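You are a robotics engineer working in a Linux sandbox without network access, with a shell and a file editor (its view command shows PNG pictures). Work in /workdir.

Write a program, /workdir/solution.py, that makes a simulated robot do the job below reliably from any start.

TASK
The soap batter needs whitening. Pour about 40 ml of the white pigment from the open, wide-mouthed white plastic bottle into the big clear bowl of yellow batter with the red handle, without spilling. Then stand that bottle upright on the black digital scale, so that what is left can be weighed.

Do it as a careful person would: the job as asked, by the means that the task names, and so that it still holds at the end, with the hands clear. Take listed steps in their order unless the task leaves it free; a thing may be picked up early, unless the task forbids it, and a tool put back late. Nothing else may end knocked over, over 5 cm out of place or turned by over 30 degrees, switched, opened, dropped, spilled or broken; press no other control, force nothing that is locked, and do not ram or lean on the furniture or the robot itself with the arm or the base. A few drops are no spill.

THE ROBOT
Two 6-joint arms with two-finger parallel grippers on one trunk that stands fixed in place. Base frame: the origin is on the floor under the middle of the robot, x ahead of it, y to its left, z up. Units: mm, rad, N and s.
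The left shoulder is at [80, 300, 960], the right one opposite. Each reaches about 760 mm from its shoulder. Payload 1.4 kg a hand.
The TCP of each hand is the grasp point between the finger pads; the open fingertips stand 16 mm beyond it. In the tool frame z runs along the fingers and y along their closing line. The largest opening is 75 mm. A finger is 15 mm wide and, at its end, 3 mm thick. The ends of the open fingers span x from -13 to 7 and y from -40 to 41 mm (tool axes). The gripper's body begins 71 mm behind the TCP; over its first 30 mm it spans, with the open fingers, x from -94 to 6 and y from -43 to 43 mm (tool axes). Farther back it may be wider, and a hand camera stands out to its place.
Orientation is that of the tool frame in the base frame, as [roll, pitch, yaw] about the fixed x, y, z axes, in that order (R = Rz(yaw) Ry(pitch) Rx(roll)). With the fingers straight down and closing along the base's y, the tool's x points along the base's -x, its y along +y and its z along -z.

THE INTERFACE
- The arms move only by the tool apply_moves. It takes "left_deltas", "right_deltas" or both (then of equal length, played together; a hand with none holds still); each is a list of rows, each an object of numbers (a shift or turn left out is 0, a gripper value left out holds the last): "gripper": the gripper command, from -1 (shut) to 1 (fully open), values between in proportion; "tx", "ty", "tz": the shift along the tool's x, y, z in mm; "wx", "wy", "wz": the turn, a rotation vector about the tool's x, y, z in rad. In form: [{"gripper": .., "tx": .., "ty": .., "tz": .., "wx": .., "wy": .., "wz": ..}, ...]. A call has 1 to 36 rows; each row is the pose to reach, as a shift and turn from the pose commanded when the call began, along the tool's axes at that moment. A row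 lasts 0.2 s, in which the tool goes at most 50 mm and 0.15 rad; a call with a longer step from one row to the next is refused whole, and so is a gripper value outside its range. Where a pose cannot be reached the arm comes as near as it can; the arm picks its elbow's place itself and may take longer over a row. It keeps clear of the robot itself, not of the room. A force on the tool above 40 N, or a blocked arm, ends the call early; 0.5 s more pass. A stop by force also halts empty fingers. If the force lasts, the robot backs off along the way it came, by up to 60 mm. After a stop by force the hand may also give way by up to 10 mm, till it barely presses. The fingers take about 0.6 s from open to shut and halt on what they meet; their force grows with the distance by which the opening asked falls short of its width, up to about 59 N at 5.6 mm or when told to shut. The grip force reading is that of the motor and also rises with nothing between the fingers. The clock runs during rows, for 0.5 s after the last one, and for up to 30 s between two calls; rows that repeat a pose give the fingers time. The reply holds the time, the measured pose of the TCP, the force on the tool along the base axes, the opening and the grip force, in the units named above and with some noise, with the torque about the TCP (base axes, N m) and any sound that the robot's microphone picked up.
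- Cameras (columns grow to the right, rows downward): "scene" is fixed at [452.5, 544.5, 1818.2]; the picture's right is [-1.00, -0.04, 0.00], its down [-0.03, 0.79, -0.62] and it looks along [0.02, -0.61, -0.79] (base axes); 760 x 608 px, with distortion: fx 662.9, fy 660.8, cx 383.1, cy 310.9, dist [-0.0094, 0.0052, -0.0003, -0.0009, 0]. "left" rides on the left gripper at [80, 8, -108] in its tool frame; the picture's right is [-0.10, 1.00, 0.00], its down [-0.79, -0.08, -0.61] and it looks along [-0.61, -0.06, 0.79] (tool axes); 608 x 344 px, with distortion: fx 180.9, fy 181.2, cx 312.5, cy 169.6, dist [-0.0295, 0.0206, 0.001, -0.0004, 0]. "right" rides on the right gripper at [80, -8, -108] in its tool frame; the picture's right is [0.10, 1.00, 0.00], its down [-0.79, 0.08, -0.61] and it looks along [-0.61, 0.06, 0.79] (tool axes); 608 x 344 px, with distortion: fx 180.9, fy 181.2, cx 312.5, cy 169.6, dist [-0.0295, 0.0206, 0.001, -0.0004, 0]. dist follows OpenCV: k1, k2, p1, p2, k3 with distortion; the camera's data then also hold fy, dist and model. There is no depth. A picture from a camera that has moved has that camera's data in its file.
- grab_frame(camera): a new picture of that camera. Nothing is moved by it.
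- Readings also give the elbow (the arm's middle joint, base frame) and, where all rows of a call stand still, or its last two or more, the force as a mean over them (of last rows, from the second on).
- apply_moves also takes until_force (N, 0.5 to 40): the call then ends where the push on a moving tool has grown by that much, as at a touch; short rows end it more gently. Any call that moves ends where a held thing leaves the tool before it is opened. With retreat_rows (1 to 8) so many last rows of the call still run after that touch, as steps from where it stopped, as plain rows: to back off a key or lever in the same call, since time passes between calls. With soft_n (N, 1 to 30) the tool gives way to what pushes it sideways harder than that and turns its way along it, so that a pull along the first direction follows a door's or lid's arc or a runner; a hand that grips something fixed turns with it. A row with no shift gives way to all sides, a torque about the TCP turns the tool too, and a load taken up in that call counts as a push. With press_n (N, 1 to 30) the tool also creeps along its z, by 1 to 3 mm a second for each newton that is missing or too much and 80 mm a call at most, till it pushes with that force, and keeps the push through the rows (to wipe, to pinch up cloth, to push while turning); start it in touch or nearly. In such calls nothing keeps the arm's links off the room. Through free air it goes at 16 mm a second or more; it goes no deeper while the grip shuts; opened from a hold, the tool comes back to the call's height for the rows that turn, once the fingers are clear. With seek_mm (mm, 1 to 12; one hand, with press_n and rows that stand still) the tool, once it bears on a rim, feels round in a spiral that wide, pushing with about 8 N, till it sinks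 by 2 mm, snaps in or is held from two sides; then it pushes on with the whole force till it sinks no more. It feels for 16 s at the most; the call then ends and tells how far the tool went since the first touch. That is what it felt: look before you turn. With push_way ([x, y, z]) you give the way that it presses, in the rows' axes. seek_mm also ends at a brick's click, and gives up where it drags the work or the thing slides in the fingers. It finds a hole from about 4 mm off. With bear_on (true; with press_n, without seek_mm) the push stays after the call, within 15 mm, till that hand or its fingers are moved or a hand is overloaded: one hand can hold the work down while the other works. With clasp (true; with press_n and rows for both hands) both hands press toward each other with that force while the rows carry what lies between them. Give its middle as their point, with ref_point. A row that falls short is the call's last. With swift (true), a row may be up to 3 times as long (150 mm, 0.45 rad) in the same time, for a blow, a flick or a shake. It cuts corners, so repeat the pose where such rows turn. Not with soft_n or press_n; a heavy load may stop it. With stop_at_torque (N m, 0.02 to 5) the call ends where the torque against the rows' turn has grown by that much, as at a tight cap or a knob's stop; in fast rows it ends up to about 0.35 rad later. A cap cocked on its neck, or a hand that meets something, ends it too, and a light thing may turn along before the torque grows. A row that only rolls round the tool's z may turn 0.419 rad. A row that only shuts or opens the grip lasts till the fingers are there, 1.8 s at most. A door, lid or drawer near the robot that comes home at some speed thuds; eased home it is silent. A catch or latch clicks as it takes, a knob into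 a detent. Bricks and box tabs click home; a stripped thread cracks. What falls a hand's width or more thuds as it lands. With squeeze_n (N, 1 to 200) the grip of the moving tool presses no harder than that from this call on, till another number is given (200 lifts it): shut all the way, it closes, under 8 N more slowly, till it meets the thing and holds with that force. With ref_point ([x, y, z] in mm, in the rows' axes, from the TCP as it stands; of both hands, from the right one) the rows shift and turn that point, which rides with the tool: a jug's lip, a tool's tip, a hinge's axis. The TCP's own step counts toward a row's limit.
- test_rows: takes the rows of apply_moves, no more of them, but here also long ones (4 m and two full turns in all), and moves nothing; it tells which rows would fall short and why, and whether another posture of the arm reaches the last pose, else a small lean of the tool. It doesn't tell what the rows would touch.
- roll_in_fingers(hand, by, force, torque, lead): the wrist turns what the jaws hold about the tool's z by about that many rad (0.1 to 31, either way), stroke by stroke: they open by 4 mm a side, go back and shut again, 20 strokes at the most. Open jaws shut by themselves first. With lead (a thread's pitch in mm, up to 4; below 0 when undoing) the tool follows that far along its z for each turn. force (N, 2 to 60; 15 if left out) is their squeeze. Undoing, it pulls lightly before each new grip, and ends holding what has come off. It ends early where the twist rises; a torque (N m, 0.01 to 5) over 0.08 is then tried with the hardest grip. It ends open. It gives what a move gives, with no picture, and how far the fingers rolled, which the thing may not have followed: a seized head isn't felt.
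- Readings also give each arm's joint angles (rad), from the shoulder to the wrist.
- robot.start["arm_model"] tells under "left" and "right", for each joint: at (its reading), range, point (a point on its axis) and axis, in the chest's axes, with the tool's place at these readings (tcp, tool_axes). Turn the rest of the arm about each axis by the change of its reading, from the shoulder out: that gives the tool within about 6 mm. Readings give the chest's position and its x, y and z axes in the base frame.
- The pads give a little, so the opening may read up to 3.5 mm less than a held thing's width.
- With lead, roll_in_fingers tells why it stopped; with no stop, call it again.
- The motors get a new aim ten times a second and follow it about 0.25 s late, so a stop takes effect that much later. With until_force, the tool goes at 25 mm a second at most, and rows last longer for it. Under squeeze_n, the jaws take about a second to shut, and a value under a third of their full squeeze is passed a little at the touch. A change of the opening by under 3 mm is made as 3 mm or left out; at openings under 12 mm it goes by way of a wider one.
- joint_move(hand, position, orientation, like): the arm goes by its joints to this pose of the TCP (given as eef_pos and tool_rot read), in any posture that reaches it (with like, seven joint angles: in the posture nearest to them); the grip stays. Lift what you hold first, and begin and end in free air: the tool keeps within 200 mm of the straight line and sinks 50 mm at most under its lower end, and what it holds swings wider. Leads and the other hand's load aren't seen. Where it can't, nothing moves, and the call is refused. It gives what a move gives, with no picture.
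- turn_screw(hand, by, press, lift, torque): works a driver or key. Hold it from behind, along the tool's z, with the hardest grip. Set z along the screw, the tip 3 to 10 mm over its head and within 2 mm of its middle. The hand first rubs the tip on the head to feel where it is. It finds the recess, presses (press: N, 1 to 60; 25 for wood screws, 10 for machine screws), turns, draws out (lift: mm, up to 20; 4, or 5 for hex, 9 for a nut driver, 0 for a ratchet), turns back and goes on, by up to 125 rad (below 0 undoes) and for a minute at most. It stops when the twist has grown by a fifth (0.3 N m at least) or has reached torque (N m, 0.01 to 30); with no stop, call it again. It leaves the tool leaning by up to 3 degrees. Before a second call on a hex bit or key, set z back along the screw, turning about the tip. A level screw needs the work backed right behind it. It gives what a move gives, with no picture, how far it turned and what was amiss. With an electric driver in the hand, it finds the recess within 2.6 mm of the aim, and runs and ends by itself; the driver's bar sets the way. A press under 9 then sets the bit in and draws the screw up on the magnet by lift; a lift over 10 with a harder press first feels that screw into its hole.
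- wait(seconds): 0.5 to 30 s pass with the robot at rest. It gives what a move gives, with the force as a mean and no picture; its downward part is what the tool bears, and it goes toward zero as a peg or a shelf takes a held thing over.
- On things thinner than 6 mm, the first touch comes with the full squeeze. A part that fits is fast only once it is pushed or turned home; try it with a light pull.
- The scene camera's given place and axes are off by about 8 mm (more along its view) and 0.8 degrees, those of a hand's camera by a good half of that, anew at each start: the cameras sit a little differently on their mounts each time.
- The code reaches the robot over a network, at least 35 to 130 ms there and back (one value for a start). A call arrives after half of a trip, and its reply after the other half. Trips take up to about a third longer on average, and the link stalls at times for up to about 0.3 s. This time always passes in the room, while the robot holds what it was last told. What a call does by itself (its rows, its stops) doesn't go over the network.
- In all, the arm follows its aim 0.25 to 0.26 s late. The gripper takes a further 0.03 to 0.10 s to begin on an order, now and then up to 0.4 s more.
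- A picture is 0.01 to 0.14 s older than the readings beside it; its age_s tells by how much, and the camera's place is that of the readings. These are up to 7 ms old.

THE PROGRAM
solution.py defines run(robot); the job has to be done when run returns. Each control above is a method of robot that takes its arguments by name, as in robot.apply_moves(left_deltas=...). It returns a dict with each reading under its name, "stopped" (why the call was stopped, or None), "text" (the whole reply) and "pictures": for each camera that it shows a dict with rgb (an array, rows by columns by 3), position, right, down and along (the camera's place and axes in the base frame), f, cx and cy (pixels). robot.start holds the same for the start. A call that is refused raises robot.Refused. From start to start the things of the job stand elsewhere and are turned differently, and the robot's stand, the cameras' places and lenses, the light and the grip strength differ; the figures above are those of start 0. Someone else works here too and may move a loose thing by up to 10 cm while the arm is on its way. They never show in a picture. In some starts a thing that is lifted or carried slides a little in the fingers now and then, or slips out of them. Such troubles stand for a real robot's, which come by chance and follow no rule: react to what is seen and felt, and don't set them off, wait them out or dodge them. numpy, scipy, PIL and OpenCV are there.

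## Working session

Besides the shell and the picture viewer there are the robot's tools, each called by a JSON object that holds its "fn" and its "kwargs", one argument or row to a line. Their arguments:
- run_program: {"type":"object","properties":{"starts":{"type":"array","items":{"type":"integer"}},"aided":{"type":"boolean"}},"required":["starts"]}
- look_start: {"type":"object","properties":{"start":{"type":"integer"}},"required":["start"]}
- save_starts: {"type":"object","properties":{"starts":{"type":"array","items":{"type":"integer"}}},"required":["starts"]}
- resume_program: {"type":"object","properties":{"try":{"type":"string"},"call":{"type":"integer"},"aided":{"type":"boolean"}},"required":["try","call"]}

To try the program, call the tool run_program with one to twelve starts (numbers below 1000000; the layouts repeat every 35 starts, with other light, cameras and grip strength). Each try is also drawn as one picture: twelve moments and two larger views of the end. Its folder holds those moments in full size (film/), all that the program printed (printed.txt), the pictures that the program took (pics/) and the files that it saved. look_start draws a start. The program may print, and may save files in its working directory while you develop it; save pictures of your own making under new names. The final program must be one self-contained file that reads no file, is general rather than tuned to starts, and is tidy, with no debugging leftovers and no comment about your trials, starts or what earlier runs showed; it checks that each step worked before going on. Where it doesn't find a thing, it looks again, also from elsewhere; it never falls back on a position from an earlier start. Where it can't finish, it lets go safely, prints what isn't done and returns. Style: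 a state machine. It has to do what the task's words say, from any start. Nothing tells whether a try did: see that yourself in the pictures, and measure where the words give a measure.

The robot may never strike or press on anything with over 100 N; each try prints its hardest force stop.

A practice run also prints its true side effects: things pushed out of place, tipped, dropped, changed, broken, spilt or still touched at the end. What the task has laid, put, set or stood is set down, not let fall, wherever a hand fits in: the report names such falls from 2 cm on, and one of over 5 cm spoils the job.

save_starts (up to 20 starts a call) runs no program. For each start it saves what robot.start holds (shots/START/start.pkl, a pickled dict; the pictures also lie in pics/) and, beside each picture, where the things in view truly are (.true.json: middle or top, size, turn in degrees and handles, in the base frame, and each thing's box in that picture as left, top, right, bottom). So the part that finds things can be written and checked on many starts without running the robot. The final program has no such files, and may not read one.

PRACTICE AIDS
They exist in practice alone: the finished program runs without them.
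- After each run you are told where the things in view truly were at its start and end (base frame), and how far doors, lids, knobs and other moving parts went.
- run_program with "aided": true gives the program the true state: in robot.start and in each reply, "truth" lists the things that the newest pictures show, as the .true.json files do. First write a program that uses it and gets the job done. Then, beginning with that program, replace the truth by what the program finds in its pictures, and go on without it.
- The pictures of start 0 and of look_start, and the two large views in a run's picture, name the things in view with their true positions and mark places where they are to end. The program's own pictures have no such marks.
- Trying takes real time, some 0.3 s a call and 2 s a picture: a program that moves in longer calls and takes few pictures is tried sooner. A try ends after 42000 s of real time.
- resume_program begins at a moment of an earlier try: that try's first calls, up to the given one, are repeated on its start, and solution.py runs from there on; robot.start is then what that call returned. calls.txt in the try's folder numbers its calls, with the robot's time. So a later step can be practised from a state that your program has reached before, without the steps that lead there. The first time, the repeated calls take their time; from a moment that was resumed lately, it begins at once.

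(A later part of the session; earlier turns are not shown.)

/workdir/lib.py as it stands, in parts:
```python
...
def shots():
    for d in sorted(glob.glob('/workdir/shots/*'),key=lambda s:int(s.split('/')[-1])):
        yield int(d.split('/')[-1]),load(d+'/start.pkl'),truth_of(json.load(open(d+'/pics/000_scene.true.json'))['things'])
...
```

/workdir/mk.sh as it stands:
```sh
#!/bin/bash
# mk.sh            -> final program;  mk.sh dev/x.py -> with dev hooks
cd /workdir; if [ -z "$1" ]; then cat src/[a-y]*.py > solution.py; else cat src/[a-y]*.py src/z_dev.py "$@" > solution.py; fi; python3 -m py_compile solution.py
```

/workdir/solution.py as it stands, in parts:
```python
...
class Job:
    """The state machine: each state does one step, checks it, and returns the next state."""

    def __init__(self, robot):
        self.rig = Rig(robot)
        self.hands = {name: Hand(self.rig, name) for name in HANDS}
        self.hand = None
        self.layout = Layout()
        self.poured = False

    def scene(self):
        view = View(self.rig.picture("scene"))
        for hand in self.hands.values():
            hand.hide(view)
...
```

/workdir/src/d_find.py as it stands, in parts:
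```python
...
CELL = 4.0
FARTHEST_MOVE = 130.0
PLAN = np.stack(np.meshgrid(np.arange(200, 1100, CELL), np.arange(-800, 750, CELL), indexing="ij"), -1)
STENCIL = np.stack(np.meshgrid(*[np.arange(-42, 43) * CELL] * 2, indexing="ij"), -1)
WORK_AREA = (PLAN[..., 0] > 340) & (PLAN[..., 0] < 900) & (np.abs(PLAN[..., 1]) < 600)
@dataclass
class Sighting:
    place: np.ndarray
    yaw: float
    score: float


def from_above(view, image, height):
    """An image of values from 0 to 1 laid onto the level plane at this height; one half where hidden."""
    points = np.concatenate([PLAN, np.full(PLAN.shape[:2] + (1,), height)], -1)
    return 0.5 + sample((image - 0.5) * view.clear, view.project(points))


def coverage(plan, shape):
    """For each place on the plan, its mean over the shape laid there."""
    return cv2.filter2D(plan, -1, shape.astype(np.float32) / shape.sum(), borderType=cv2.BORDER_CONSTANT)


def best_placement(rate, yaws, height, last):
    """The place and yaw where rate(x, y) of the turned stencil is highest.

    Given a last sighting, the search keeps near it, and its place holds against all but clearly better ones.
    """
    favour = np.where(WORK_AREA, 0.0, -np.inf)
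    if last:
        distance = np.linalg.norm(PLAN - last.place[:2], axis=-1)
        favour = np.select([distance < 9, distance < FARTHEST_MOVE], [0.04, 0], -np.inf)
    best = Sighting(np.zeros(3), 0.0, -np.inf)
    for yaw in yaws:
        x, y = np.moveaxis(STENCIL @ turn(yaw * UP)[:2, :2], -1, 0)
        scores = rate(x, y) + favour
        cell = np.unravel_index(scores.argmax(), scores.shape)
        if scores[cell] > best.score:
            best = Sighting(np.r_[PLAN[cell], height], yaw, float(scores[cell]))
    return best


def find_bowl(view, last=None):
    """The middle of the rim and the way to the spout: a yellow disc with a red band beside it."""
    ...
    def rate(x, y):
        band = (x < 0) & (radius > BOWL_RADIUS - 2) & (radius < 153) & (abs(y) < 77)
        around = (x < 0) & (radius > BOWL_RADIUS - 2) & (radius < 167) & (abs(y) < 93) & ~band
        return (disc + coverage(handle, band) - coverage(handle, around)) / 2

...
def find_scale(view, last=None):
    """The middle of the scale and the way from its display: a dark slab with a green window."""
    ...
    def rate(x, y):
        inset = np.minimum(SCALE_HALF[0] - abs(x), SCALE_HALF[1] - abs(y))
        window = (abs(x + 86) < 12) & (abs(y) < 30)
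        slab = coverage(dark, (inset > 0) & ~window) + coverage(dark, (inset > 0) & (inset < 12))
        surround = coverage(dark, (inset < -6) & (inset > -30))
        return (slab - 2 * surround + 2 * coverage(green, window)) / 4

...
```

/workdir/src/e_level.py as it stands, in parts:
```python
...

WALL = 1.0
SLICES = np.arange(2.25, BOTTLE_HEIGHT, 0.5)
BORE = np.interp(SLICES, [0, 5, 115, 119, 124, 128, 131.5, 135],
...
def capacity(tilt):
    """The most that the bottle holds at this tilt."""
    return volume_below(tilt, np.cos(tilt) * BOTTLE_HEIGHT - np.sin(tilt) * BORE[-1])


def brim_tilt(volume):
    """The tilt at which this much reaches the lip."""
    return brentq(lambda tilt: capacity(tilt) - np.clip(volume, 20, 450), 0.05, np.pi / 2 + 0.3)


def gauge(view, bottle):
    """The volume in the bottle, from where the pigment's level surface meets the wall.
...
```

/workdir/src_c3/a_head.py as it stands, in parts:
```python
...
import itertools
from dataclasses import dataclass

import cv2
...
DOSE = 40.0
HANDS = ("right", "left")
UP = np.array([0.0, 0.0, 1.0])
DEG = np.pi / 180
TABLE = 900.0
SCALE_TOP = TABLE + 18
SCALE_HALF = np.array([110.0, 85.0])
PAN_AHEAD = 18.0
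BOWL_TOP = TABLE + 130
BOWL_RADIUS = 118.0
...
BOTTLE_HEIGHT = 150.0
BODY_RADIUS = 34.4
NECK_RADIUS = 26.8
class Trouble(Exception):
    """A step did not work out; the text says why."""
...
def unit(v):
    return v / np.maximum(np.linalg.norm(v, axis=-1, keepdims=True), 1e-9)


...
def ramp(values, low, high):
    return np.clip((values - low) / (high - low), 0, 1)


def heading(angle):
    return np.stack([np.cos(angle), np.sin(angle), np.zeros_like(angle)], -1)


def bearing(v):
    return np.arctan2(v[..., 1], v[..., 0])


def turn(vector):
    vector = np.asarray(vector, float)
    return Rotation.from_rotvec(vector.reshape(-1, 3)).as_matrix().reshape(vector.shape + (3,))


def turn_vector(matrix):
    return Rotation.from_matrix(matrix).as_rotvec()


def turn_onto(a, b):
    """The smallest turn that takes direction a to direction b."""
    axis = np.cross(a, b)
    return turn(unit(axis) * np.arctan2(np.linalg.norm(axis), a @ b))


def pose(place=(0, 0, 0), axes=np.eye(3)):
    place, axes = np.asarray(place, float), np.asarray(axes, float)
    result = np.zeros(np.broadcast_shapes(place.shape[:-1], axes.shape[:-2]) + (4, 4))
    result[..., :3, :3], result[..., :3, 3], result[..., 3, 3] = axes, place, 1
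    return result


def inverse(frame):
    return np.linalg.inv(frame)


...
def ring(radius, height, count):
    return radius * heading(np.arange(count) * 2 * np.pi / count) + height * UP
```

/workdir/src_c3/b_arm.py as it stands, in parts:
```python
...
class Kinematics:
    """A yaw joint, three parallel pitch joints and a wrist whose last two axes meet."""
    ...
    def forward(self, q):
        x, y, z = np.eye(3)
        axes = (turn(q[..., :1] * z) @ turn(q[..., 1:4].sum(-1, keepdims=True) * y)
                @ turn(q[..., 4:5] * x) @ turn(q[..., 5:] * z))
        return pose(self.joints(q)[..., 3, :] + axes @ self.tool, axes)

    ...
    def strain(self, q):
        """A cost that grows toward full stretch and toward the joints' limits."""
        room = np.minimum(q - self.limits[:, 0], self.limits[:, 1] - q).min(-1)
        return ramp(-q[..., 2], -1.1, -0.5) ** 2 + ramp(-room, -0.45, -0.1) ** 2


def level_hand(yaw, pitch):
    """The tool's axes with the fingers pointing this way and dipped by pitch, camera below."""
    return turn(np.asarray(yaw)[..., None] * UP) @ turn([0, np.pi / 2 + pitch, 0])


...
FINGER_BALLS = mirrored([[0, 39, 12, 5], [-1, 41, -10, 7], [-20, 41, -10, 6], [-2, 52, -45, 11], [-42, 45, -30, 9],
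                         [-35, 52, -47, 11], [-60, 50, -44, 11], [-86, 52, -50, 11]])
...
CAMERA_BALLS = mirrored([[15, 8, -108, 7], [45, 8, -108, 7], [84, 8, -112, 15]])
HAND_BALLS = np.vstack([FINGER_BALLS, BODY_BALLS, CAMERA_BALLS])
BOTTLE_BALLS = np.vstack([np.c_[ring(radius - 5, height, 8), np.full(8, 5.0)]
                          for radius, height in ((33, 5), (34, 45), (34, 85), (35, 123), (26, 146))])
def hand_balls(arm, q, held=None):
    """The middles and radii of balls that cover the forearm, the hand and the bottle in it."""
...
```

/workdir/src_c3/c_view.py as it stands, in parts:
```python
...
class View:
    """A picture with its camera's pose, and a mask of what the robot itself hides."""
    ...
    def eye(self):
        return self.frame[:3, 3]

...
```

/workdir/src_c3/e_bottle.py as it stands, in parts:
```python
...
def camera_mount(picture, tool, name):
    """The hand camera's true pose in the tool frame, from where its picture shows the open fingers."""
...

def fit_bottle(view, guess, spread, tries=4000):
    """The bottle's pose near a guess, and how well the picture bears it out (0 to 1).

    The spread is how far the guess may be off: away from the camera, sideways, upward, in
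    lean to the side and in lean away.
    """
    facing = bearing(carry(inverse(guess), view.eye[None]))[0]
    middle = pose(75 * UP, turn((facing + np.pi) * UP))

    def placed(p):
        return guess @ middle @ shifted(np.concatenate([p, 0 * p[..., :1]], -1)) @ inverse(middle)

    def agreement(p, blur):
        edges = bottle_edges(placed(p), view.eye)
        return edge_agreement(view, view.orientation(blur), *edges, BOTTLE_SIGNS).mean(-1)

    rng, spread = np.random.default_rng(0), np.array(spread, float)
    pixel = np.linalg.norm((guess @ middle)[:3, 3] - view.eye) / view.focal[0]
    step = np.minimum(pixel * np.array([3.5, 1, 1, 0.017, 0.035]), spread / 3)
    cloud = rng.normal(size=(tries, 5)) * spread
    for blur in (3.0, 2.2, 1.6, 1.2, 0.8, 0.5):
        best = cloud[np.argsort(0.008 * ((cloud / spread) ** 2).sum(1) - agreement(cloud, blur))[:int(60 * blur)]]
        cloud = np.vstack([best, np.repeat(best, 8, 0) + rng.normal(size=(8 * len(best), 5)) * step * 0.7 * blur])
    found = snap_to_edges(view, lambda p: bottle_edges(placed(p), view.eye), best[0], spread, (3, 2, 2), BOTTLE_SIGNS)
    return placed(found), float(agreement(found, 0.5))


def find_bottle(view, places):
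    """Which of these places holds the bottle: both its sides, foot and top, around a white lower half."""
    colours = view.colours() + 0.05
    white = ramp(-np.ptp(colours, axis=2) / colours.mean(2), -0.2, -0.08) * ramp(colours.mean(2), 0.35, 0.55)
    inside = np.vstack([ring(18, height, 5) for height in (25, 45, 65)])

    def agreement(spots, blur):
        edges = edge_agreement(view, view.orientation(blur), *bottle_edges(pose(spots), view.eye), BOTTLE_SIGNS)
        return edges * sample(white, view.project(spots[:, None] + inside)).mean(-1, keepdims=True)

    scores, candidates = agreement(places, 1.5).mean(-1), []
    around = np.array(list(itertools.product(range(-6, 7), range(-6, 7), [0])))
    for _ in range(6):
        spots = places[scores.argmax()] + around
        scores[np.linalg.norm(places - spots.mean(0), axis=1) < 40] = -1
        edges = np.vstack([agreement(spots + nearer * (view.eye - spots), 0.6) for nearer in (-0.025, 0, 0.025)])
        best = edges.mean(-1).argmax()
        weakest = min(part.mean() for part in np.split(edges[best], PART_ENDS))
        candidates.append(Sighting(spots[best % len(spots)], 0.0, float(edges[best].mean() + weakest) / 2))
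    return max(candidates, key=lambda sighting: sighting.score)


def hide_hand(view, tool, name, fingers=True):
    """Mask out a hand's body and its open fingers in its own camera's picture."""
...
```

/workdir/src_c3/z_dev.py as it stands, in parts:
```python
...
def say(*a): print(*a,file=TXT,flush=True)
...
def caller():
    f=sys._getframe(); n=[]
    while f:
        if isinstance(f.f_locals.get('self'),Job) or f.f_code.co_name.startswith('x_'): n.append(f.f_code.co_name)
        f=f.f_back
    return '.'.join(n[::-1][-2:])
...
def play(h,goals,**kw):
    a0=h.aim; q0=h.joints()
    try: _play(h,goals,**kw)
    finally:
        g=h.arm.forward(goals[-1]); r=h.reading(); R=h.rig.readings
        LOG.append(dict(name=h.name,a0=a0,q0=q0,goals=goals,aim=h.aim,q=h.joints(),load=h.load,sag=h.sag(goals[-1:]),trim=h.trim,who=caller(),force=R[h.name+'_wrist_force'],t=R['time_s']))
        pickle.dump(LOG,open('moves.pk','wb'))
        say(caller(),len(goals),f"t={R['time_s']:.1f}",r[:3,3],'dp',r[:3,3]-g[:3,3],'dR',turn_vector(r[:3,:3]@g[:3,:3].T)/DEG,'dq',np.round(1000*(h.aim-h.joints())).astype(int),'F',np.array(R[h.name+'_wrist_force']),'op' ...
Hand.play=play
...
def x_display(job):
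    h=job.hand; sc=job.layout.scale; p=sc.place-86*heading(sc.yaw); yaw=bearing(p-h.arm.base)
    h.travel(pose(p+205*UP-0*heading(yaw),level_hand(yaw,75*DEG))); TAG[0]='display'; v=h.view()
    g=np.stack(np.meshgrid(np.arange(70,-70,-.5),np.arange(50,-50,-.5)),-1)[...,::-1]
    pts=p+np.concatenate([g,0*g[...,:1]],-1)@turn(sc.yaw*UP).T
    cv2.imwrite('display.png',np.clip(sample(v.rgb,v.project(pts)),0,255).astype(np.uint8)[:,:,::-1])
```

```bash
cd /workdir && python3 - <<'E'
def sub(f,a,b):
    s=open(f).read(); assert s.count(a)==1,(f,a,s.count(a)); open(f,'w').write(s.replace(a,b))
sub('src/a_head.py','from dataclasses import dataclass\n','from dataclasses import dataclass, replace\n')
f='src/d_find.py'
sub(f,'''class Sighting:
    place: np.ndarray
    yaw: float
    score: float
''','''class Sighting:
    """Where a thing was seen. A score of 1 or more is a sure find."""
    place: np.ndarray
    yaw: float
    score: float

    def distance(self, place):
        return np.linalg.norm((place - self.place)[..., :2], axis=-1)


def better(old, new):
    """The surer of two sightings; where they agree, the place stays that of the first."""
    best = new if old is None or new.score > old.score else old
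    agree = old is not None and old.score > PLAUSIBLE and old.distance(best.place) < 60
    return replace(best, place=old.place) if agree else best
''')
sub(f,"FARTHEST_MOVE = 130.0\n","FARTHEST_MOVE = 130.0\nPLAUSIBLE = 0.6\n")
sub(f,"""        distance = np.linalg.norm(PLAN - last.place[:2], axis=-1)
        favour = np.select([distance < 9, distance < FARTHEST_MOVE], [0.04, 0], -np.inf)""","""        distance = np.linalg.norm(PLAN - last.place[:2], axis=-1)
        favour = np.select([distance < 9, distance < FARTHEST_MOVE], [0.1, 0], -np.inf)""")
sub(f,"return (disc + coverage(handle, band) - coverage(handle, around)) / 2","return disc + coverage(handle, band) - coverage(handle, around)")
sub(f,"return (slab - 2 * surround + 2 * coverage(green, window)) / 4","return slab - 2 * surround + 2 * coverage(green, window) - 1")
f='src/e_bottle.py'
sub(f,"float(edges[best].mean() + weakest) / 2))","float(edges[best].mean() + weakest) / 0.74))")
sub(f,"def fit_bottle(view, guess, spread, tries=4000):","def fit_bottle(view, guess, spread, tries=10000):")
s=open('src/e_level.py').read()
s=s.rstrip('\n')+'''


def agreeing(readings):
    """Those readings (volume, tilt error) whose volumes lie together."""
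    groups = [[other for other in readings if abs(other[0] - volume) < 7] for volume, _ in readings]
    return max(groups, key=len, default=[])


class Dose:
    """What has been poured, and a model of the flow that each gauging corrects."""

    def __init__(self):
        self.first_level = self.level = None
        self.bias, self.proven = 0.0, False
        self.trace = []
        self.portions = 0

    @property
    def poured(self):
        return 0.0 if self.level is None else self.first_level - self.level

    @property
    def done(self):
        return self.poured > DOSE - 2.5

    def next_portion(self):
        """Well short of what is missing, till the flow is known and little is left to pour."""
        missing = DOSE - self.poured
        return missing if missing < 7 else max(missing * (0.75 if self.proven else 0.5), 5)

    def tilt_for(self, excess):
        """The tilt, as read, at which the bottle holds this much less than was last gauged."""
        return brim_tilt(self.level - excess) - self.bias

    def drained(self, bias, longer=0.0):
        """What runs out over the trace of (time, tilt), with its last tilt kept for some seconds more."""
        times, tilts = np.transpose(self.trace)
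        left = self.level
        for tilt in np.interp(np.arange(times[0], times[-1] + longer + RUN_ON, 0.1), times, tilts):
            left -= 0.1 * max(left - capacity(tilt + bias), 0) / DRAIN_TIME
        return self.level - left

    def note(self, level, tilt_error):
        """Take in a gauging, and set the bias so that the model explains the last portion."""
        self.proven = bool(self.trace)
        if self.proven:
            biases = self.bias + np.linspace(-4, 4, 33) * DEG
            self.bias = np.interp(max(self.level - level, 0.5), [self.drained(bias) for bias in biases], biases)
        else:
            self.bias = tilt_error + EARLY_FLOW
        self.first_level = self.first_level or level
        self.level, self.trace = level, []


'''
s=s.replace("WALL = 1.0\n","DRAIN_TIME = 6.5\nRUN_ON = 0.6\nEARLY_FLOW = 1 * DEG\nWALL = 1.0\n")
open('src/e_level.py','w').write(s)
E
cat > src/f_plan.py <<'E'
# --------------------------------------------------------------------------- planning

GRIPS = ((20 * DEG, 86.0), (25 * DEG, 86.0), (30 * DEG, 88.0), (15 * DEG, 90.0), (15 * DEG, 99.0), (20 * DEG, 96.0))
GRIP_DEPTH = 1.0
HIGHEST_GRIP = 110.0
STANDOFF = 110.0
POUR_TILTS = np.array([30, 65, 86]) * DEG
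REGRASP_COST = 4.0


def bottle_in_tool(pitch, height):
    """The bottle's pose in the tool frame; its origin is its foot, its x the way the hand points."""
    return inverse(pose([GRIP_DEPTH, 0, height], level_hand(0.0, pitch)))


def beside(sighting, points):
    """The points' x and y in a thing's own axes."""
    return np.moveaxis((points - sighting.place)[..., :2] @ turn(sighting.yaw * UP)[:2, :2], -1, 0)


def outside(*gaps):
    """The distance to a box or a drum from the gaps along its axes; below zero inside."""
    return np.linalg.norm(np.maximum(gaps, 0), axis=0) + np.minimum(np.max(gaps, axis=0), 0)


@dataclass
class Layout:
    """Where the things stand; for a bottle in the hand, where it last stood."""
    bowl: Sighting = None
    scale: Sighting = None
    bottle: Sighting = None

    def to_bowl(self, points):
        x, y = beside(self.bowl, points)
        side = np.abs(np.arctan2(y, x)) / DEG
        height = points[..., 2] - TABLE
        wall = np.interp(height, [0, 35, 75, 130], [60, 100, 110, BOWL_RADIUS])
        spout_or_handle = np.interp(side, [10, 20, 122, 148], [16, 0, 0, 36]) * ramp(height, 80, 112)
        return outside(np.hypot(x, y) - wall - spout_or_handle, points[..., 2] - BOWL_TOP)

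    def to_scale(self, points):
        x, y = beside(self.scale, points)
        return outside(abs(x) - SCALE_HALF[0], abs(y) - SCALE_HALF[1], points[..., 2] - SCALE_TOP - 3)

    def room(self, arm, q, held=None):
        """The least gap between the arm (with what it holds) and the things, in each posture."""
        middles, radii = hand_balls(arm, q, held)
        below = np.minimum(self.to_scale(middles), middles[..., 2] - TABLE) - 4
        if held is not None:
            below[..., len(HAND_BALLS):len(HAND_BALLS) + len(BOTTLE_BALLS)] = np.inf
        return (np.minimum(self.to_bowl(middles), below) - radii).min(-1)

    def pan(self):
        return self.scale.place + PAN_AHEAD * heading(self.scale.yaw)

    def stands(self, near=None):
        """The places where the bottle might stand, on the table or on the scale."""
        places = np.c_[PLAN[WORK_AREA], np.full(WORK_AREA.sum(), TABLE)]
        to_scale = self.to_scale(places)
        free = (np.abs(to_scale) > 15) & (self.to_bowl(places + 100 * UP) > 15)
        places[to_scale < 0, 2] = SCALE_TOP
        return places[free & (near.distance(places) < FARTHEST_MOVE) if near else free]

    def spare_spots(self):
        """Where the bottle last stood, and spots on the table between it, the bowl and the scale."""
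        corners = np.array(list(itertools.product((-1, 1), (-1, 1), [0]))) * [*SCALE_HALF, 0]
        known = np.vstack([carry(pose(self.scale.place, turn(self.scale.yaw * UP)), corners),
                           self.bowl.place + ring(70, 0, 8), self.bottle.place + ring(BODY_RADIUS, 0, 8)])
        hull = cv2.convexHull(known[:, :2].astype(np.float32))
        spots = np.array([[*spot, TABLE] for spot in PLAN[::5, ::5].reshape(-1, 2)
                          if cv2.pointPolygonTest(hull, spot.tolist(), True) > 0])
        free = (self.to_scale(spots) > BODY_RADIUS + 22) & (self.to_bowl(spots + 120 * UP) > BODY_RADIUS + 25)
        return np.vstack([self.bottle.place, spots[free]])


def backed_off(tool, distance):
    return tool @ pose(-np.asarray(distance, float)[..., None] * UP)


def lifted(tool, height):
    return pose(np.asarray(height, float)[..., None] * UP) @ tool


def stand_costs(arm, layout, places, held):
    """For each place, the best yaw at which to take or set down the bottle there, and its cost."""
    swing = np.arange(-70, 71, 5) * DEG
    yaws = bearing(places - arm.base)[:, None] + swing
    tools = (pose(places[:, None], turn(yaws[..., None] * UP)) @ inverse(held))[:, :, None]
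    q, miss = arm.solve(backed_off(tools, [-6, 30, 60, STANDOFF]))
    empty = np.concatenate([q, arm.solve(lifted(backed_off(tools, STANDOFF), [40, 80]))[0]], -2)
    loaded = arm.solve(lifted(tools, [10, 45, 80, 120, 160]))[0]
    room = np.minimum(layout.room(arm, empty).min(-1), layout.room(arm, loaded, held).min(-1))
    costs = 6 * ramp(-room, -32, 0) ** 2 + arm.strain(q).max(-1) + 0.4 * swing ** 2
    costs[(miss.max(-1) > 0.1) | (room < 0)] = np.inf
    return yaws[np.arange(len(places)), costs.argmin(1)], costs.min(1)


@dataclass
class Stand:
    """Where to set the bottle down, and the way the hand points there."""
    place: np.ndarray
    yaw: float
    cost: float


def cheapest(places, yaws, costs):
    return Stand(places[costs.argmin()], yaws[costs.argmin()], costs.min())


def plan_on_scale(arm, layout, held):
    """As near the middle of the pan as the arm reaches with ease."""
    shifts = np.array([0.0, 8, 16, 24, 32, 42])
    places = layout.pan() + shifts[:, None] * unit((arm.base - layout.pan()) * [1, 1, 0])
    yaws, costs = stand_costs(arm, layout, places, held)
    return cheapest(places, yaws, costs + (shifts / 16) ** 2)


@dataclass
class Pour:
    """Where the lip stays, the way the bottle leans, and which side of it goes down."""
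    lip: np.ndarray
    way: float
    side: float
    cost: float = 0.0

    def spout(self):
        return NECK_RADIUS * heading(self.side) + BOTTLE_HEIGHT * UP

    def bottle(self, tilt, held):
        """The bottle's pose at this tilt, as low as it may be with all parts clear of the rim."""
        way, side, tilt = np.broadcast_arrays(self.way, self.side, tilt)
        axes = turn(tilt[..., None] * heading(way + np.pi / 2)) @ turn((way - side)[..., None] * UP)
        frame = pose(self.lip - (axes @ self.spout()[..., None])[..., 0], axes)
        balls = np.vstack([BOTTLE_BALLS, np.c_[carry(inverse(held), HAND_BALLS[:, :3]), HAND_BALLS[:, 3]]])
        frame[..., 2, 3] += BOWL_TOP + 22 - (carry(frame, balls[:, :3])[..., 2] - balls[:, 3]).min(-1)
        return frame

    def dry_gap(self, held):
        """How far the stream passes from the fingers."""
        bottles = self.bottle(POUR_TILTS[1:], held)
        stream = carry(bottles, self.spout()[..., None, :]) - np.arange(0, 80, 8)[:, None] * UP
        fingers = carry(bottles @ inverse(held), FINGER_BALLS[:, :3])
        gaps = np.linalg.norm(stream[..., None, :] - fingers[..., None, :, :], axis=-1) - FINGER_BALLS[:, 3]
        return gaps.min((-3, -2, -1))


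def plan_pour(arm, layout, held):
    """The pour that is in easy reach, lands mid-bowl and keeps the stream off the fingers."""
    offsets = np.vstack([np.zeros((1, 3)), ring(25, 0, 8), ring(48, 0, 12)])
    sides = np.array([-65, -58, -50, -42, 42, 50, 58, 65]) * DEG
    swings = np.arange(-45, 46, 15) * DEG
    index, side, swing = (a.ravel() for a in np.meshgrid(np.arange(len(offsets)), sides, swings))
    way = bearing(layout.bowl.place - arm.base) + swing + side
    lips = layout.bowl.place + offsets[index] - 12 * heading(way)
    pours = Pour(lips[:, None], way[:, None], side[:, None])
    q, miss = arm.solve(pours.bottle(POUR_TILTS, held) @ inverse(held))
    gap = pours.dry_gap(held)
    costs = (arm.strain(q).max(-1) + (np.linalg.norm(offsets[index], axis=1) / 48) ** 2 + 0.4 * swing ** 2
             + 2 * ramp(-gap, -30, -12) ** 2 + 0.3 * (abs(side) - 55 * DEG) ** 2)
    costs[(miss.max(-1) > 0.1) | (gap < 12) | (inverse(held)[2, 3] > HIGHEST_GRIP)] = np.inf
    best = costs.argmin()
    return Pour(lips[best], way[best], side[best], costs[best])


def plan_next(arm, layout, held, dosed):
    return (plan_on_scale if dosed else plan_pour)(arm, layout, held)


def plan_aside(giver, takers, layout, held, dosed):
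    """Where to set the bottle down so that one of the takers, if any, can grasp it anew and go on."""
    places = layout.spare_spots()
    yaws, costs = stand_costs(giver, layout, places, held)
    onward = [stand_costs(taker, layout, places, grip)[1] + plan_next(taker, layout, grip, dosed).cost
              for taker in takers for grip in (bottle_in_tool(*GRIPS[0]), bottle_in_tool(*GRIPS[3]))]
    return cheapest(places, yaws, costs + REGRASP_COST + np.min(onward or [0], 0))


def plan_pick(arms, layout, dosed):
    """The hand, grip and yaw with which the rest of the job goes best, or None."""
    options = []
    for (name, arm), (pitch, height) in itertools.product(arms.items(), GRIPS):
        held = bottle_in_tool(pitch, height)
        yaws, costs = stand_costs(arm, layout, layout.bottle.place[None], held)
        if np.isfinite(costs[0]):
            rest = min(plan_on_scale(arm, layout, held).cost, REGRASP_COST + 1)
            if not dosed:
                rest += min(plan_pour(arm, layout, held).cost, REGRASP_COST + 3)
            oddness = 12 * (pitch - GRIPS[0][0]) ** 2 + (height - GRIPS[0][1]) / 40
            options.append((costs[0] + rest + oddness, name, held, yaws[0]))
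    return min(options, key=lambda option: option[0])[1:] if options else None


E
cat > src/g_hand.py <<'E'
# --------------------------------------------------------------------------- moving

STIFFNESS = np.array([80, 80, 80, 10, 10, 10.0])
BOTTLE_WEIGHT = 3.1
SQUASH = 0.955
MOST_ROWS = 36
CRUISE_LOADED = BOWL_TOP + 35
CRUISE_EMPTY = SCALE_TOP + BOTTLE_HEIGHT + 35


class Rig:
    """The robot and its latest readings."""

    def __init__(self, robot):
        self.robot = robot
        self.readings = dict(robot.start)

    def call(self, control, **arguments):
        reply = getattr(self.robot, control)(**arguments)
        self.readings.update(reply)
        return reply

    def picture(self, camera):
        return self.call("grab_frame", camera=camera)["pictures"][camera]


class Hand:
    """One arm. It is steered by joint angles, with the sag under its load allowed for.

    Its readings are corrected by an offset and a skew, so that they agree with the scene camera.
    """

    def __init__(self, rig, name):
        self.rig, self.name = rig, name
        self.arm = Kinematics(rig.readings["arm_model"][name], np.array(rig.readings["chest position"]))
        self.outward = np.sign(self.arm.base[1])
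        self.offset, self.skew = np.zeros(3), np.eye(3)
        self.goal = self.aim = self.joints()
        self.trim = np.zeros(6)
        self.mount, self.mount_contrast = None, -np.inf
        self.held = None
        self.load = 0.0

    @property
    def opening(self):
        return self.rig.readings[self.name + "_opening"]

    def reading(self):
        axes = Rotation.from_euler("xyz", self.rig.readings[self.name + "_tool_rot"]).as_matrix()
        return pose(self.offset + self.rig.readings[self.name + "_eef_pos"], axes)

    def joints(self):
        return self.arm.solve(self.reading(), margin=0)[0]

    def straightened(self, frame):
        """A pose as the motors read it, turned to how the hand truly lies."""
        return pose(frame[..., :3, 3], self.skew @ frame[..., :3, :3])

    def tool(self):
        return self.straightened(self.reading())

    def wanted(self):
        return self.straightened(self.arm.forward(self.goal))

    def bottle(self):
        return self.tool() @ self.held

    def tilt(self):
        return np.arccos(min(self.bottle()[2, 2], 1))

    def has_lost_it(self):
        return self.held is not None and self.opening < 2 * NECK_RADIUS - 8

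    def calibrate(self, seen, place):
        """Correct the readings by a bottle that stands upright at place and was seen in this pose."""
        skew, middle = turn_onto(seen[:3, 2], UP), BOTTLE_HEIGHT / 2 * UP
        tcp = self.reading()[:3, 3]
        shift = place + middle - tcp - skew @ (carry(seen, middle[None])[0] - tcp)
        self.skew, self.offset, self.arm.base = skew @ self.skew, self.offset + shift, self.arm.base + shift

    def view(self, fingers_free=False):
        """A new picture from the hand's camera, with the hand masked out.

        While nothing is near the open fingers, they show how the camera sits on its mount.
        """
        picture = self.rig.picture(self.name)
        if fingers_free:
            mount, contrast = camera_mount(picture, pose(-self.offset) @ self.reading(), self.name)
            if contrast > 0.9 * self.mount_contrast:
                self.mount, self.mount_contrast = mount, contrast
        view = View(picture, self.tool() @ self.mount)
        hide_hand(view, self.tool(), self.name, self.held is None)
        return view

    def close_up(self, spread):
        """A new picture of the bottle in the hand, and the bottle's pose in it or None.

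        The picture is stretched back to the width that the grip takes from the bottle.
        """
        view = self.view()
        view.frame = self.tool() @ np.diag([1, 1 / SQUASH, 1, 1]) @ self.mount
        seen, score = fit_bottle(view, self.bottle(), spread)
        return view, seen if score > 0.24 else None

    def follow_slide(self, seen, least_shift=0.0, least_turn=0.0):
        """Take the bottle to lie in the fingers as seen, if that differs enough; tells whether it did."""
        change = inverse(self.bottle()) @ seen
        slid = abs(change[2, 3]) >= least_shift or np.linalg.norm(change[:2, 2]) >= least_turn
        if slid:
            self.held = self.held @ change
        return slid

    def feel(self):
        """Find the bottle in the fingers, however far it has slid."""
        seen = self.close_up([8, 1.5, 22, 0.015, 0.1])[1]
        if seen is not None:
            self.follow_slide(seen)

    def hide(self, view):
        """Mask the arm out of the scene camera's picture."""
        corners = np.array(list(itertools.product((-1, 1), repeat=3)))
        joints = self.arm.joints(self.joints())
        for link in zip(joints, joints[1:]):
            view.hide((np.array(link)[:, None] + 33 * corners).reshape(-1, 3))
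        middles, radii = hand_balls(self.arm, self.joints(), self.held)
        cubes = middles[:, None] + 0.8 * radii[:, None, None] * corners
        for part in np.split(cubes[:-3], [len(HAND_BALLS) - len(CAMERA_BALLS), len(HAND_BALLS)]):
            view.hide(part.reshape(-1, 3))

    def solve(self, target):
        return self.arm.solve(pose(target[..., :3, 3], self.skew.T @ target[..., :3, :3]))[0]

    def sag(self, q):
        """How far the load turns each joint in each of these postures."""
        if self.held is None:
            return 0
        weight = carry(self.held, np.array([[0, 0, 45.0]]))
        nudged = carry(self.arm.forward(q[:, None] + 1e-4 * np.eye(6)), weight)[..., 0, 2]
        levers = (nudged - carry(self.arm.forward(q), weight)[..., 2]) / 1e-4
        return levers / 1000 * self.load / STIFFNESS

    def play(self, goals, **gripper):
        """Run one call's rows, and check that the hand got there with what it holds."""
        aims = goals + self.sag(goals) + self.trim
        steps = inverse(self.arm.forward(self.aim)) @ self.arm.forward(aims)
        values = np.c_[steps[:, :3, 3], turn_vector(steps[:, :3, :3])].tolist()
        rows = [dict(zip(("tx", "ty", "tz", "wx", "wy", "wz"), row), **gripper) for row in values]
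        reply = self.rig.call("apply_moves", **{self.name + "_deltas": rows})
        self.goal, self.aim = goals[-1], aims[-1]
        if reply["stopped"] or np.linalg.norm((self.tool() - self.wanted())[:3, 3]) > 50:
            self.goal = self.aim = self.joints()
            self.trim = np.zeros(6)
            raise Trouble(f"the {self.name} hand was stopped: {reply['stopped'] or 'something held it back'}")
        if self.has_lost_it():
            raise Trouble("the bottle has slipped out of the fingers")

    def follow(self, path, speed=150.0, spin=0.5):
        """Ease along a path of joint angles at no more than speed (mm/s) and spin (rad/s)."""
        path = np.vstack([self.goal, path])
        frames = self.arm.forward(path)
        steps = inverse(frames[:-1]) @ frames[1:]
        times = np.max([np.linalg.norm(steps[:, :3, 3], axis=1) / speed,
                        np.linalg.norm(turn_vector(steps[:, :3, :3]), axis=1) / spin,
                        np.abs(np.diff(path, axis=0)).max(1) / (2 * spin)], 0)
        clock = np.r_[0, np.cumsum(times + 1e-9)]
        calls = int(clock[-1] / 0.2 // (MOST_ROWS - 6)) + 1
        share = clock[-1] / calls
        count = int(share / 0.2) + 1
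        ease = np.hanning(min(count, 5) + 2)[1:-1]
        for call in range(calls):
            moments = share * (call + np.arange(1, count + 1) / count)
            rows = np.stack([np.interp(moments, clock, column) for column in path.T], 1)
            moves = np.diff(np.vstack([self.goal, rows]), axis=0)
            eased = np.stack([np.convolve(column, ease / ease.sum()) for column in moves.T], 1)
            self.play(self.goal + np.cumsum(eased, 0))

    def line(self, start, end, count=12):
        shares = np.linspace(0, 1, count + 1)[1:, None]
        turns = turn(shares * turn_vector(end[:3, :3] @ start[:3, :3].T))
        return self.solve(pose(start[:3, 3] + shares * (end - start)[:3, 3], turns @ start[:3, :3]))

    def slide(self, target, speed=100.0, spin=0.3):
        self.follow(self.line(self.wanted(), target), speed, spin)

    def raised(self, q):
        """The poses of these postures, lifted until the hand and its load are above everything near."""
        middles, radii = hand_balls(self.arm, q, self.held)
        floor = CRUISE_EMPTY if self.held is None else CRUISE_LOADED
        return lifted(self.straightened(self.arm.forward(q)), np.maximum(floor - (middles[..., 2] - radii).min(-1), 0))

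    def travel(self, target):
        """Up, across and down to the target."""
        up, above = self.line(self.wanted(), self.raised(self.goal)), self.raised(self.solve(target))
        across = self.solve(self.raised(np.linspace(up[-1], self.solve(above), 16)[1:]))
        self.follow(np.vstack([up, across, self.line(above, target)]), 170 if self.held is None else 120)

    def hover(self, yaw, reach, height, pitch):
        """Go to a pose high over the table, this far out from the shoulder."""
        self.travel(pose(self.arm.base * [1, 1, 0] + reach * heading(yaw) + height * UP, level_hand(yaw, pitch)))

    def park(self):
        """Stand back, out of the other arm's way and the scene camera's sight; a bottle stays upright."""
        yaw = self.outward * 25 * DEG
        if self.held is None:
            self.hover(yaw, 250, CRUISE_EMPTY + 20, 85 * DEG)
        else:
            place = self.arm.base * [1, 1, 0] + 450 * heading(yaw) + CRUISE_LOADED * UP
            self.travel(pose(place, turn(yaw * UP)) @ inverse(self.held))

    def settle(self, tolerance):
        """Make up for what the soft joints leave the hand short of its goal."""
        for _ in range(2):
            gap = inverse(self.reading()) @ self.arm.forward(self.goal)
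            if max(np.linalg.norm(gap[:3, 3]), 200 * np.linalg.norm(turn_vector(gap[:3, :3]))) < tolerance:
                return
            self.trim = np.clip(self.trim + 0.8 * (self.goal - self.joints()), -0.06, 0.06)
            self.play(np.tile(self.goal, (2, 1)))

    def bear(self, load, goal):
        """Take up this load, or hand it over, without a jerk."""
        rows = np.tile(goal, (5, 1))
        self.load, self.trim = load, np.zeros(6)
        self.play(rows + (self.aim - rows - self.sag(rows)) * np.linspace(0.8, 0, 5)[:, None])

    def shut(self):
        self.play(np.tile(self.goal, (5, 1)), gripper=-1)

    def let_go(self):
        self.held, self.load = None, 0.0
        self.play(np.tile(self.goal, (5, 1)), gripper=1)


E
cat > src/h_job.py <<'E'
# --------------------------------------------------------------------------- the job

GAUGE_TILTS = np.array([32, 39, 46, 53, 49, 43, 36, 29, 41, 51]) * DEG
MOST_TROUBLES = 10
MOST_ALARMS = 4
MOST_GRASPS = 7
MOST_PORTIONS = 10


class Job:
    """The state machine: each state does one step, checks it, and returns the next state.

    survey > aim > approach > grasp > lift > carry > tip > measure <> pour > straighten > carry
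    > set_down > release > survey. Any trouble leads through recover back to survey.
    """

    def __init__(self, robot):
        self.rig = Rig(robot)
        self.hands = {name: Hand(self.rig, name) for name in HANDS}
        self.hand = self.hands[HANDS[0]]
        self.layout, self.dose = Layout(), Dose()
        self.grip = self.grasp_pose = self.way_out = self.stand = self.pouring = None
        self.tilt = 0.0
        self.troubles = self.alarms = self.grasps = self.placings = 0
        self.on_scale = self.giving_up = False

    @property
    def holding(self):
        return self.hand.held is not None

    # ---- what the states share

    def scene(self):
        view = View(self.rig.picture("scene"))
        for hand in self.hands.values():
            hand.hide(view)
        return view

    def views(self):
        """Pictures to search: the scene as it is, then with the arms drawn back, then from the hands."""
        yield self.scene()
        for hand in self.hands.values():
            hand.park()
        yield self.scene()
        for hand in self.hands.values():
            if hand.held is None:
                for yaw in (-10 * DEG, -40 * DEG):
                    hand.hover(hand.outward * yaw, 330, TABLE + 300, 62 * DEG)
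                    view = hand.view(fingers_free=True)
                    hand.park()
                    yield view

    def confirm(self):
        """Check that no one has moved anything since the survey."""
        view, layout = self.scene(), self.layout
        again = Layout(find_bowl(view, layout.bowl), find_scale(view, layout.scale))
        if not self.holding:
            again.bottle = find_bottle(view, layout.stands(layout.bottle))
        for name, sighting in vars(again).items():
            moved = sighting and sighting.score > 0.4 and sighting.distance(getattr(layout, name).place) > 16
            if moved and self.alarms < MOST_ALARMS:
                self.alarms += 1
                raise Trouble(f"the {name} seems to have been moved")

    def sight_bottle(self, shift, lean, fingers_free=False):
        """Check in the hand's picture that the bottle stands about where it should, and steer by it."""
        place, middle = self.layout.bottle.place, BOTTLE_HEIGHT / 2 * UP
        spread = [shift, shift, min(shift, 15), lean, lean]
        seen, score = fit_bottle(self.hand.view(fingers_free), pose(place), spread)
        if score < 0.3 or np.linalg.norm(carry(seen, middle[None])[0] - place - middle) > 10 + 2 * shift:
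            raise Trouble("the bottle does not stand where it should")
        self.hand.calibrate(seen, place)

    def tilt_to(self, tilt, spin):
        hand = self.hand
        bottles = self.pouring.bottle(np.linspace(self.tilt, tilt, 8)[1:], hand.held)
        self.tilt = tilt
        hand.follow(hand.solve(bottles @ inverse(hand.held)), 100, spin)

    def give_up(self, reason):
        print(f"Giving up: {reason}.")
        self.giving_up = True
        return self.recover

    def after(self, trouble):
        """The state that follows a trouble."""
        print(f"Trouble: {trouble}.")
        self.troubles += 1
        if self.troubles == MOST_TROUBLES:
            return self.give_up("too much has gone wrong")
        return self.recover if self.troubles < MOST_TROUBLES + 4 else None

    def report(self):
        print(f"About {self.dose.poured:.0f} ml of pigment have been poured.")
        if not self.dose.done or self.dose.poured > 1.25 * DOSE:
            print(f"Not done: pouring {DOSE:.0f} ml.")
        print("The bottle stands on the scale." if self.on_scale else "Not done: standing the bottle on the scale.")

    # ---- the states

    def survey(self):
        """Find the things, and see whether the job is done."""
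        found = Layout(bottle=self.layout.bottle if self.holding else None)
        for view in self.views():
            found.bowl = better(found.bowl, find_bowl(view))
            found.scale = better(found.scale, find_scale(view))
            if not self.holding:
                found.bottle = better(found.bottle, find_bottle(view, found.stands(self.layout.bottle)))
            name, faintest = min(vars(found).items(), key=lambda item: item[1].score)
            if faintest.score >= 1:
                break
        if faintest.score < PLAUSIBLE:
            return self.give_up(f"the {name} was not found")
        self.layout = found
        if self.holding:
            return self.carry
        off_middle = found.bottle.distance(found.pan())
        self.on_scale = self.dose.done and off_middle < (40 if self.placings < 2 else 55)
        return None if self.on_scale else self.aim

    def aim(self):
        """Choose a hand, and let it see the bottle from above."""
        pick = plan_pick({name: hand.arm for name, hand in self.hands.items()}, self.layout, self.dose.done)
        if pick is None or self.grasps == MOST_GRASPS:
            return self.give_up("no hand gets a hold of the bottle")
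        name, self.grip, yaw = pick
        self.hand, place = self.hands[name], self.layout.bottle.place
        self.grasp_pose = pose(place, turn(yaw * UP)) @ inverse(self.grip)
        self.hand.travel(pose(place + 225 * UP - 130 * heading(yaw), level_hand(yaw, 52 * DEG)))
        self.confirm()
        self.sight_bottle(30, 0.05, fingers_free=True)
        return self.approach

    def approach(self):
        """Come down behind the bottle and close in, until the fingers line up with it."""
        hand, standoff = self.hand, backed_off(self.grasp_pose, STANDOFF)
        hand.travel(standoff)
        self.confirm()
        self.sight_bottle(13, 0.05, fingers_free=True)
        self.way_out = standoff
        hand.slide(backed_off(self.grasp_pose, 65))
        self.sight_bottle(6, 0.03)
        for attempt in range(6):
            hand.slide(backed_off(self.grasp_pose, 34))
            hand.settle(2.0)
            self.sight_bottle(5, 0.03)
            low, aside, _ = np.abs((inverse(self.grasp_pose) @ hand.tool())[:3, 3])
            if aside < 1.5 + 0.25 * attempt and low < 4 + attempt:
                return self.grasp
        raise Trouble("the fingers do not line up with the bottle")

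    def grasp(self):
        hand = self.hand
        self.grasps += 1
        hand.slide(self.grasp_pose, 40)
        hand.settle(3.0)
        hand.shut()
        if not 2 * BODY_RADIUS - 10 < hand.opening < 2 * BODY_RADIUS:
            raise Trouble("the fingers have not shut on the bottle's body")
        hand.held, self.way_out = self.grip, None
        return self.lift

    def lift(self):
        hand = self.hand
        hand.bear(BOTTLE_WEIGHT, hand.goal)
        hand.slide(hand.raised(hand.goal), 70)
        return self.carry

    def carry(self):
        """With the bottle aloft: on to the bowl or the scale, or aside for a new grip or the other hand."""
        hand, dosed = self.hand, self.dose.done
        hand.feel()
        self.confirm()
        plan = plan_next(hand.arm, self.layout, hand.held, dosed)
        if plan.cost > REGRASP_COST:
            arms = [other.arm for other in self.hands.values()]
            self.stand = plan_aside(hand.arm, arms, self.layout, hand.held, dosed)
            if self.stand.cost < plan.cost and (self.grasps < MOST_GRASPS - 2 or np.isinf(plan.cost)):
                return self.set_down
        if np.isinf(plan.cost):
            return self.give_up(f"no hand can take the bottle to the {'scale' if dosed else 'bowl'}")
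        if dosed:
            self.stand = plan
            return self.set_down
        self.hand.travel(plan.bottle(GAUGE_TILTS.min() / 2, hand.held) @ inverse(hand.held))
        self.pouring, self.tilt, self.dose.trace = plan, GAUGE_TILTS.min() / 2, []
        return self.measure

    def measure(self):
        """Gauge the pigment at several tilts over the bowl, all well short of the brim."""
        hand, readings = self.hand, []
        for tilt in GAUGE_TILTS:
            level = self.dose.level or np.median([volume for volume, _ in readings] or [350])
            self.tilt_to(min(tilt, brim_tilt(level) - 10 * DEG), 0.35)
            self.rig.call("wait", seconds=0.7)
            view, seen = hand.close_up([4, 1, 12, 0.01, 0.04])
            if seen is None:
                continue
            if hand.follow_slide(seen, least_shift=4, least_turn=5 * DEG):
                readings, self.dose.trace = [], []
            volume, true_tilt, clarity = gauge(view, seen)
            if clarity > 0.35:
                readings.append((volume, true_tilt - hand.tilt()))
            if len(agreeing(readings)) == 4:
                break
        if len(agreeing(readings)) < 3:
            raise Trouble("the pigment's level cannot be read")
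        self.dose.note(*np.mean(agreeing(readings), 0))
        return self.straighten if self.dose.done else self.pour

    def pour(self):
        """Let one portion run in a thin, steady stream."""
        hand, dose = self.hand, self.dose
        if dose.portions == MOST_PORTIONS:
            return self.give_up("no more pigment comes out")
        if self.pouring.dry_gap(hand.held) < 7:
            raise Trouble("the bottle has slid so far that the stream would wet a finger")
        self.confirm()
        portion = dose.next_portion()
        excess = np.clip(1.5 * portion, 15, 25)
        dose.portions += 1
        self.tilt_to(dose.tilt_for(0) - 4 * DEG, 0.25)
        for _ in range(14):
            dose.trace.append((self.rig.readings["time_s"], hand.tilt()))
            if dose.drained(dose.bias, longer=0.45) > portion:
                break
            short = dose.tilt_for(dose.drained(dose.bias) + excess) - hand.tilt()
            self.tilt_to(self.tilt + np.clip(short, 0, 2.5 * DEG), 0.12)
        return self.measure

    def straighten(self):
        """Bring the bottle upright with its lip still over the bowl."""
        self.tilt_to(0.0, 0.35)
        self.pouring = None
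        return self.carry

    def set_down(self):
        """Lower the bottle step by step, until the hand sinks no farther."""
        hand, stand = self.hand, self.stand
        foot = pose(stand.place, turn(stand.yaw * UP))
        hand.travel(hand.raised(hand.solve(foot @ inverse(hand.held))))
        if not self.giving_up:
            self.confirm()
        hand.feel()
        down, stalls = foot @ inverse(hand.held), 0
        hand.slide(lifted(down, 54), 80)
        for height in np.arange(48, -45, -6):
            before = hand.tool()[2, 3]
            hand.slide(lifted(down, height), 25)
            stalls = stalls + 1 if before - hand.tool()[2, 3] < 2.5 else 0
            if stalls >= (2 if hand.bottle()[2, 3] - stand.place[2] < 20 else 4):
                return self.release
        raise Trouble("nothing has taken the bottle's weight")

    def release(self):
        """Open, draw back, and see that the bottle stays upright."""
        hand = self.hand
        self.layout.bottle = Sighting(self.stand.place, 0.0, 1.0)
        self.placings += self.stand.place[2] > TABLE
        hand.bear(0.0, hand.joints())
        self.way_out = backed_off(hand.wanted(), STANDOFF)
        hand.let_go()
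        hand.slide(self.way_out, 60)
        self.way_out = None
        if fit_bottle(hand.view(), pose(self.stand.place), [15, 15, 12, 0.05, 0.05])[1] < 0.3:
            raise Trouble("the bottle is not seen standing where it was set down")
        hand.park()
        return None if self.giving_up else self.survey

    def recover(self):
        """Bring a held bottle upright, or draw the open hand clear; then stand back to look again."""
        hand = self.hand
        if hand.has_lost_it() or not self.holding:
            hand.let_go()
            if self.way_out is not None:
                hand.slide(self.way_out, 60)
        elif self.pouring:
            self.tilt_to(0.0, 0.35)
        self.pouring = self.way_out = None
        if self.giving_up and self.holding:
            self.stand = plan_aside(hand.arm, [], self.layout, hand.held, self.dose.done)
            return self.set_down
        hand.park()
        return None if self.giving_up else self.survey


def run(robot):
    job = Job(robot)
    state = job.survey
    while state:
        try:
            state = state()
        except (Trouble, robot.Refused) as trouble:
            state = job.after(trouble)
    job.report()
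E
cat > t_plan.py <<'E'
exec(open('lib.py').read())
def sim(arms,L):
    out=[];dosed=False
    for k in range(4):
        p=plan_pick(arms,L,dosed)
        if p is None: return out+['NOPICK']
        n,held,yaw=p; a=arms[n]; pitch=np.arcsin(-inverse(held)[2,2])/DEG
        out.append(f"{n[0].upper()}{pitch:.0f}/{inverse(held)[2,3]:.0f} sw{(yaw-bearing(L.bottle.place-a.base))/DEG:.0f} c{stand_costs(a,L,L.bottle.place[None],held)[1][0]:.1f}")
        while 1:
            P=plan_next(a,L,held,dosed)
            if P.cost>REGRASP_COST:
                H=plan_aside(a,list(arms.values()),L,held,dosed)
                if H.cost<P.cost: out.append(f"relay({H.place[:2]} c{H.cost:.1f})"); L.bottle=Sighting(H.place,0,1); break
            if np.isinf(P.cost): return out+['NOWAY']
            if dosed: return out+[f"scale(off{np.linalg.norm(P.place-L.pan()):.0f} c{P.cost:.1f})"]
            dosed=True; out.append(f"pour(s{P.side/DEG:.0f} off{np.linalg.norm(P.lip+12*heading(P.way)-L.bowl.place):.0f} gap{P.dry_gap(held):.0f} c{P.cost:.1f})")
    return out+['LOOP']
if __name__=='__main__':
  for i,s,T in shots():
    if i>=20: break
    arms={h:Kinematics(s['arm_model'][h],np.array(s['chest position'])) for h in HANDS}
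    L=Layout(Sighting(*T['bowl'],1),Sighting(*T['scale'],1),Sighting(T['bottle'][0],0,1)); t0=time.time()
    print(i,*sim(arms,L),'%.1fs'%(time.time()-t0))
E
python3 t_plan.py
```

```text
0 L15/99 sw20 c0.9 pour(s65 off48 gap25 c1.5) scale(off0 c0.4) 0.6s
1 R25/86 sw-25 c0.1 pour(s50 off0 gap28 c0.1) scale(off0 c0.1) 0.5s
2 R20/96 sw0 c0.0 pour(s-58 off0 gap26 c0.1) scale(off8 c0.6) 0.5s
3 R15/99 sw-45 c2.6 pour(s-65 off48 gap25 c1.4) scale(off0 c0.3) 0.3s
4 R20/96 sw0 c0.0 pour(s58 off0 gap26 c0.2) scale(off0 c0.0) 0.5s
5 R15/99 sw-5 c0.2 pour(s65 off0 gap25 c0.3) scale(off0 c0.7) 0.5s
6 R15/99 sw-5 c0.3 pour(s65 off0 gap25 c0.2) relay([520. 100.] c5.2) L25/86 sw0 c0.0 scale(off0 c0.0) 1.1s
7 R15/99 sw-10 c2.4 pour(s-58 off0 gap28 c0.0) scale(off16 c2.4) 0.3s
8 R20/96 sw0 c0.0 pour(s-58 off0 gap26 c0.2) scale(off0 c0.0) 0.5s
9 R15/99 sw0 c0.2 pour(s-65 off48 gap25 c1.5) scale(off16 c2.4) 0.5s
10 R20/96 sw-45 c1.3 pour(s-50 off0 gap30 c0.0) scale(off0 c0.0) 0.5s
11 R25/86 sw0 c0.0 pour(s50 off0 gap28 c0.1) scale(off0 c0.0) 0.5s
12 R15/99 sw-5 c0.2 pour(s-65 off0 gap25 c0.2) scale(off0 c0.7) 0.5s
13 R20/96 sw0 c0.0 pour(s-58 off0 gap26 c0.2) scale(off0 c0.0) 0.5s
14 R20/96 sw0 c0.0 pour(s65 off25 gap22 c1.1) scale(off0 c0.1) 0.5s
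15 R15/99 sw0 c0.2 pour(s65 off0 gap25 c0.2) scale(off0 c0.7) 0.5s
16 R15/99 sw0 c0.2 pour(s-58 off0 gap28 c0.1) scale(off16 c2.1) 0.5s
17 R15/99 sw0 c0.2 pour(s-58 off0 gap28 c0.1) scale(off8 c0.5) 0.5s
18 R15/99 sw0 c0.2 pour(s-65 off25 gap25 c0.5) scale(off16 c2.1) 0.5s
19 R20/96 sw-25 c0.1 pour(s-58 off0 gap26 c0.3) scale(off0 c0.0) 0.5s
```

```bash
cd /workdir && python3 - <<'E'
s=open('src/z_dev.py').read()
s=s.replace("R['stopped'] or '')","R['stopped'] or '','OUT_OF_REACH' if 'reach' in R['text'] else '')")
s+='''_gauge=gauge
def gauge(view,bottle):
    r=_gauge(view,bottle); say('   gauge',COUNT[0],'V %.1f tilt %.1f read %.1f q %.2f'%(r[0],r[1]/DEG,JOB[0].hand.tilt()/DEG,r[2])); return r
_note=Dose.note
def dnote(d,level,err):
    pred=d.drained(d.bias) if d.trace else 0; tr=np.array(d.trace); old=d.level or level
    _note(d,level,err); say('LEVEL %.1f poured %.1f (portion %.1f, predicted %.1f) bias %.1f gaugebias %.1f'%(level,d.poured,old-level,pred,d.bias/DEG,err/DEG),(tr[:,0]-tr[0,0],tr[:,1]/DEG) if len(tr) else '')
Dose.note=dnote
def _wrap(n):
    f=getattr(Job,n)
    def g(job,*a):
        say('STATE',n,'t=%.0f'%job.rig.readings['time_s'],*a); r=f(job,*a)
        if n=='survey': say('LAYOUT',*['%s %s %.0f s%.2f'%(k,v.place,v.yaw/DEG,v.score) for k,v in vars(job.layout).items() if v])
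        if n=='aim' and job.grip is not None: say('PICK',job.hand.name,'pitch %.0f h %.0f'%(np.arcsin(-inverse(job.grip)[2,2])/DEG,inverse(job.grip)[2,3]),'offset',job.hand.offset,'skew',turn_vector(job.hand.skew)/DEG)
        if n=='carry': g_=inverse(job.hand.held); say('PLAN pitch %.0f'%(np.arcsin(-g_[2,2])/DEG),'tcp',g_[:3,3],('side %.0f cost %.1f'%(job.pouring.side/DEG,job.pouring.cost)) if job.pouring else job.stand)
        return r
    g.__name__=n; setattr(Job,n,g)
for _n in 'survey aim approach grasp lift carry measure pour straighten set_down release recover after give_up'.split(): _wrap(_n)
_run=run
def run(robot):
    _run(robot)
    if JOB[0].on_scale:
        try: x_display(JOB[0])
        except Trouble as t: print(t)
'''
s=s.replace("f.f_locals.get('self'),Job) or","f.f_locals.get('self'),Job) and f.f_code.co_name!='g' or")
s=s.replace("h.travel(pose(p+205*UP-0*heading(yaw),level_hand(yaw,75*DEG)))","h.travel(pose(p+205*UP-10*heading(yaw),level_hand(yaw,75*DEG)))")
open('src/z_dev.py','w').write(s)
E
echo > dev/none.py; ./mk.sh dev/none.py
```

```text
(no output)
```

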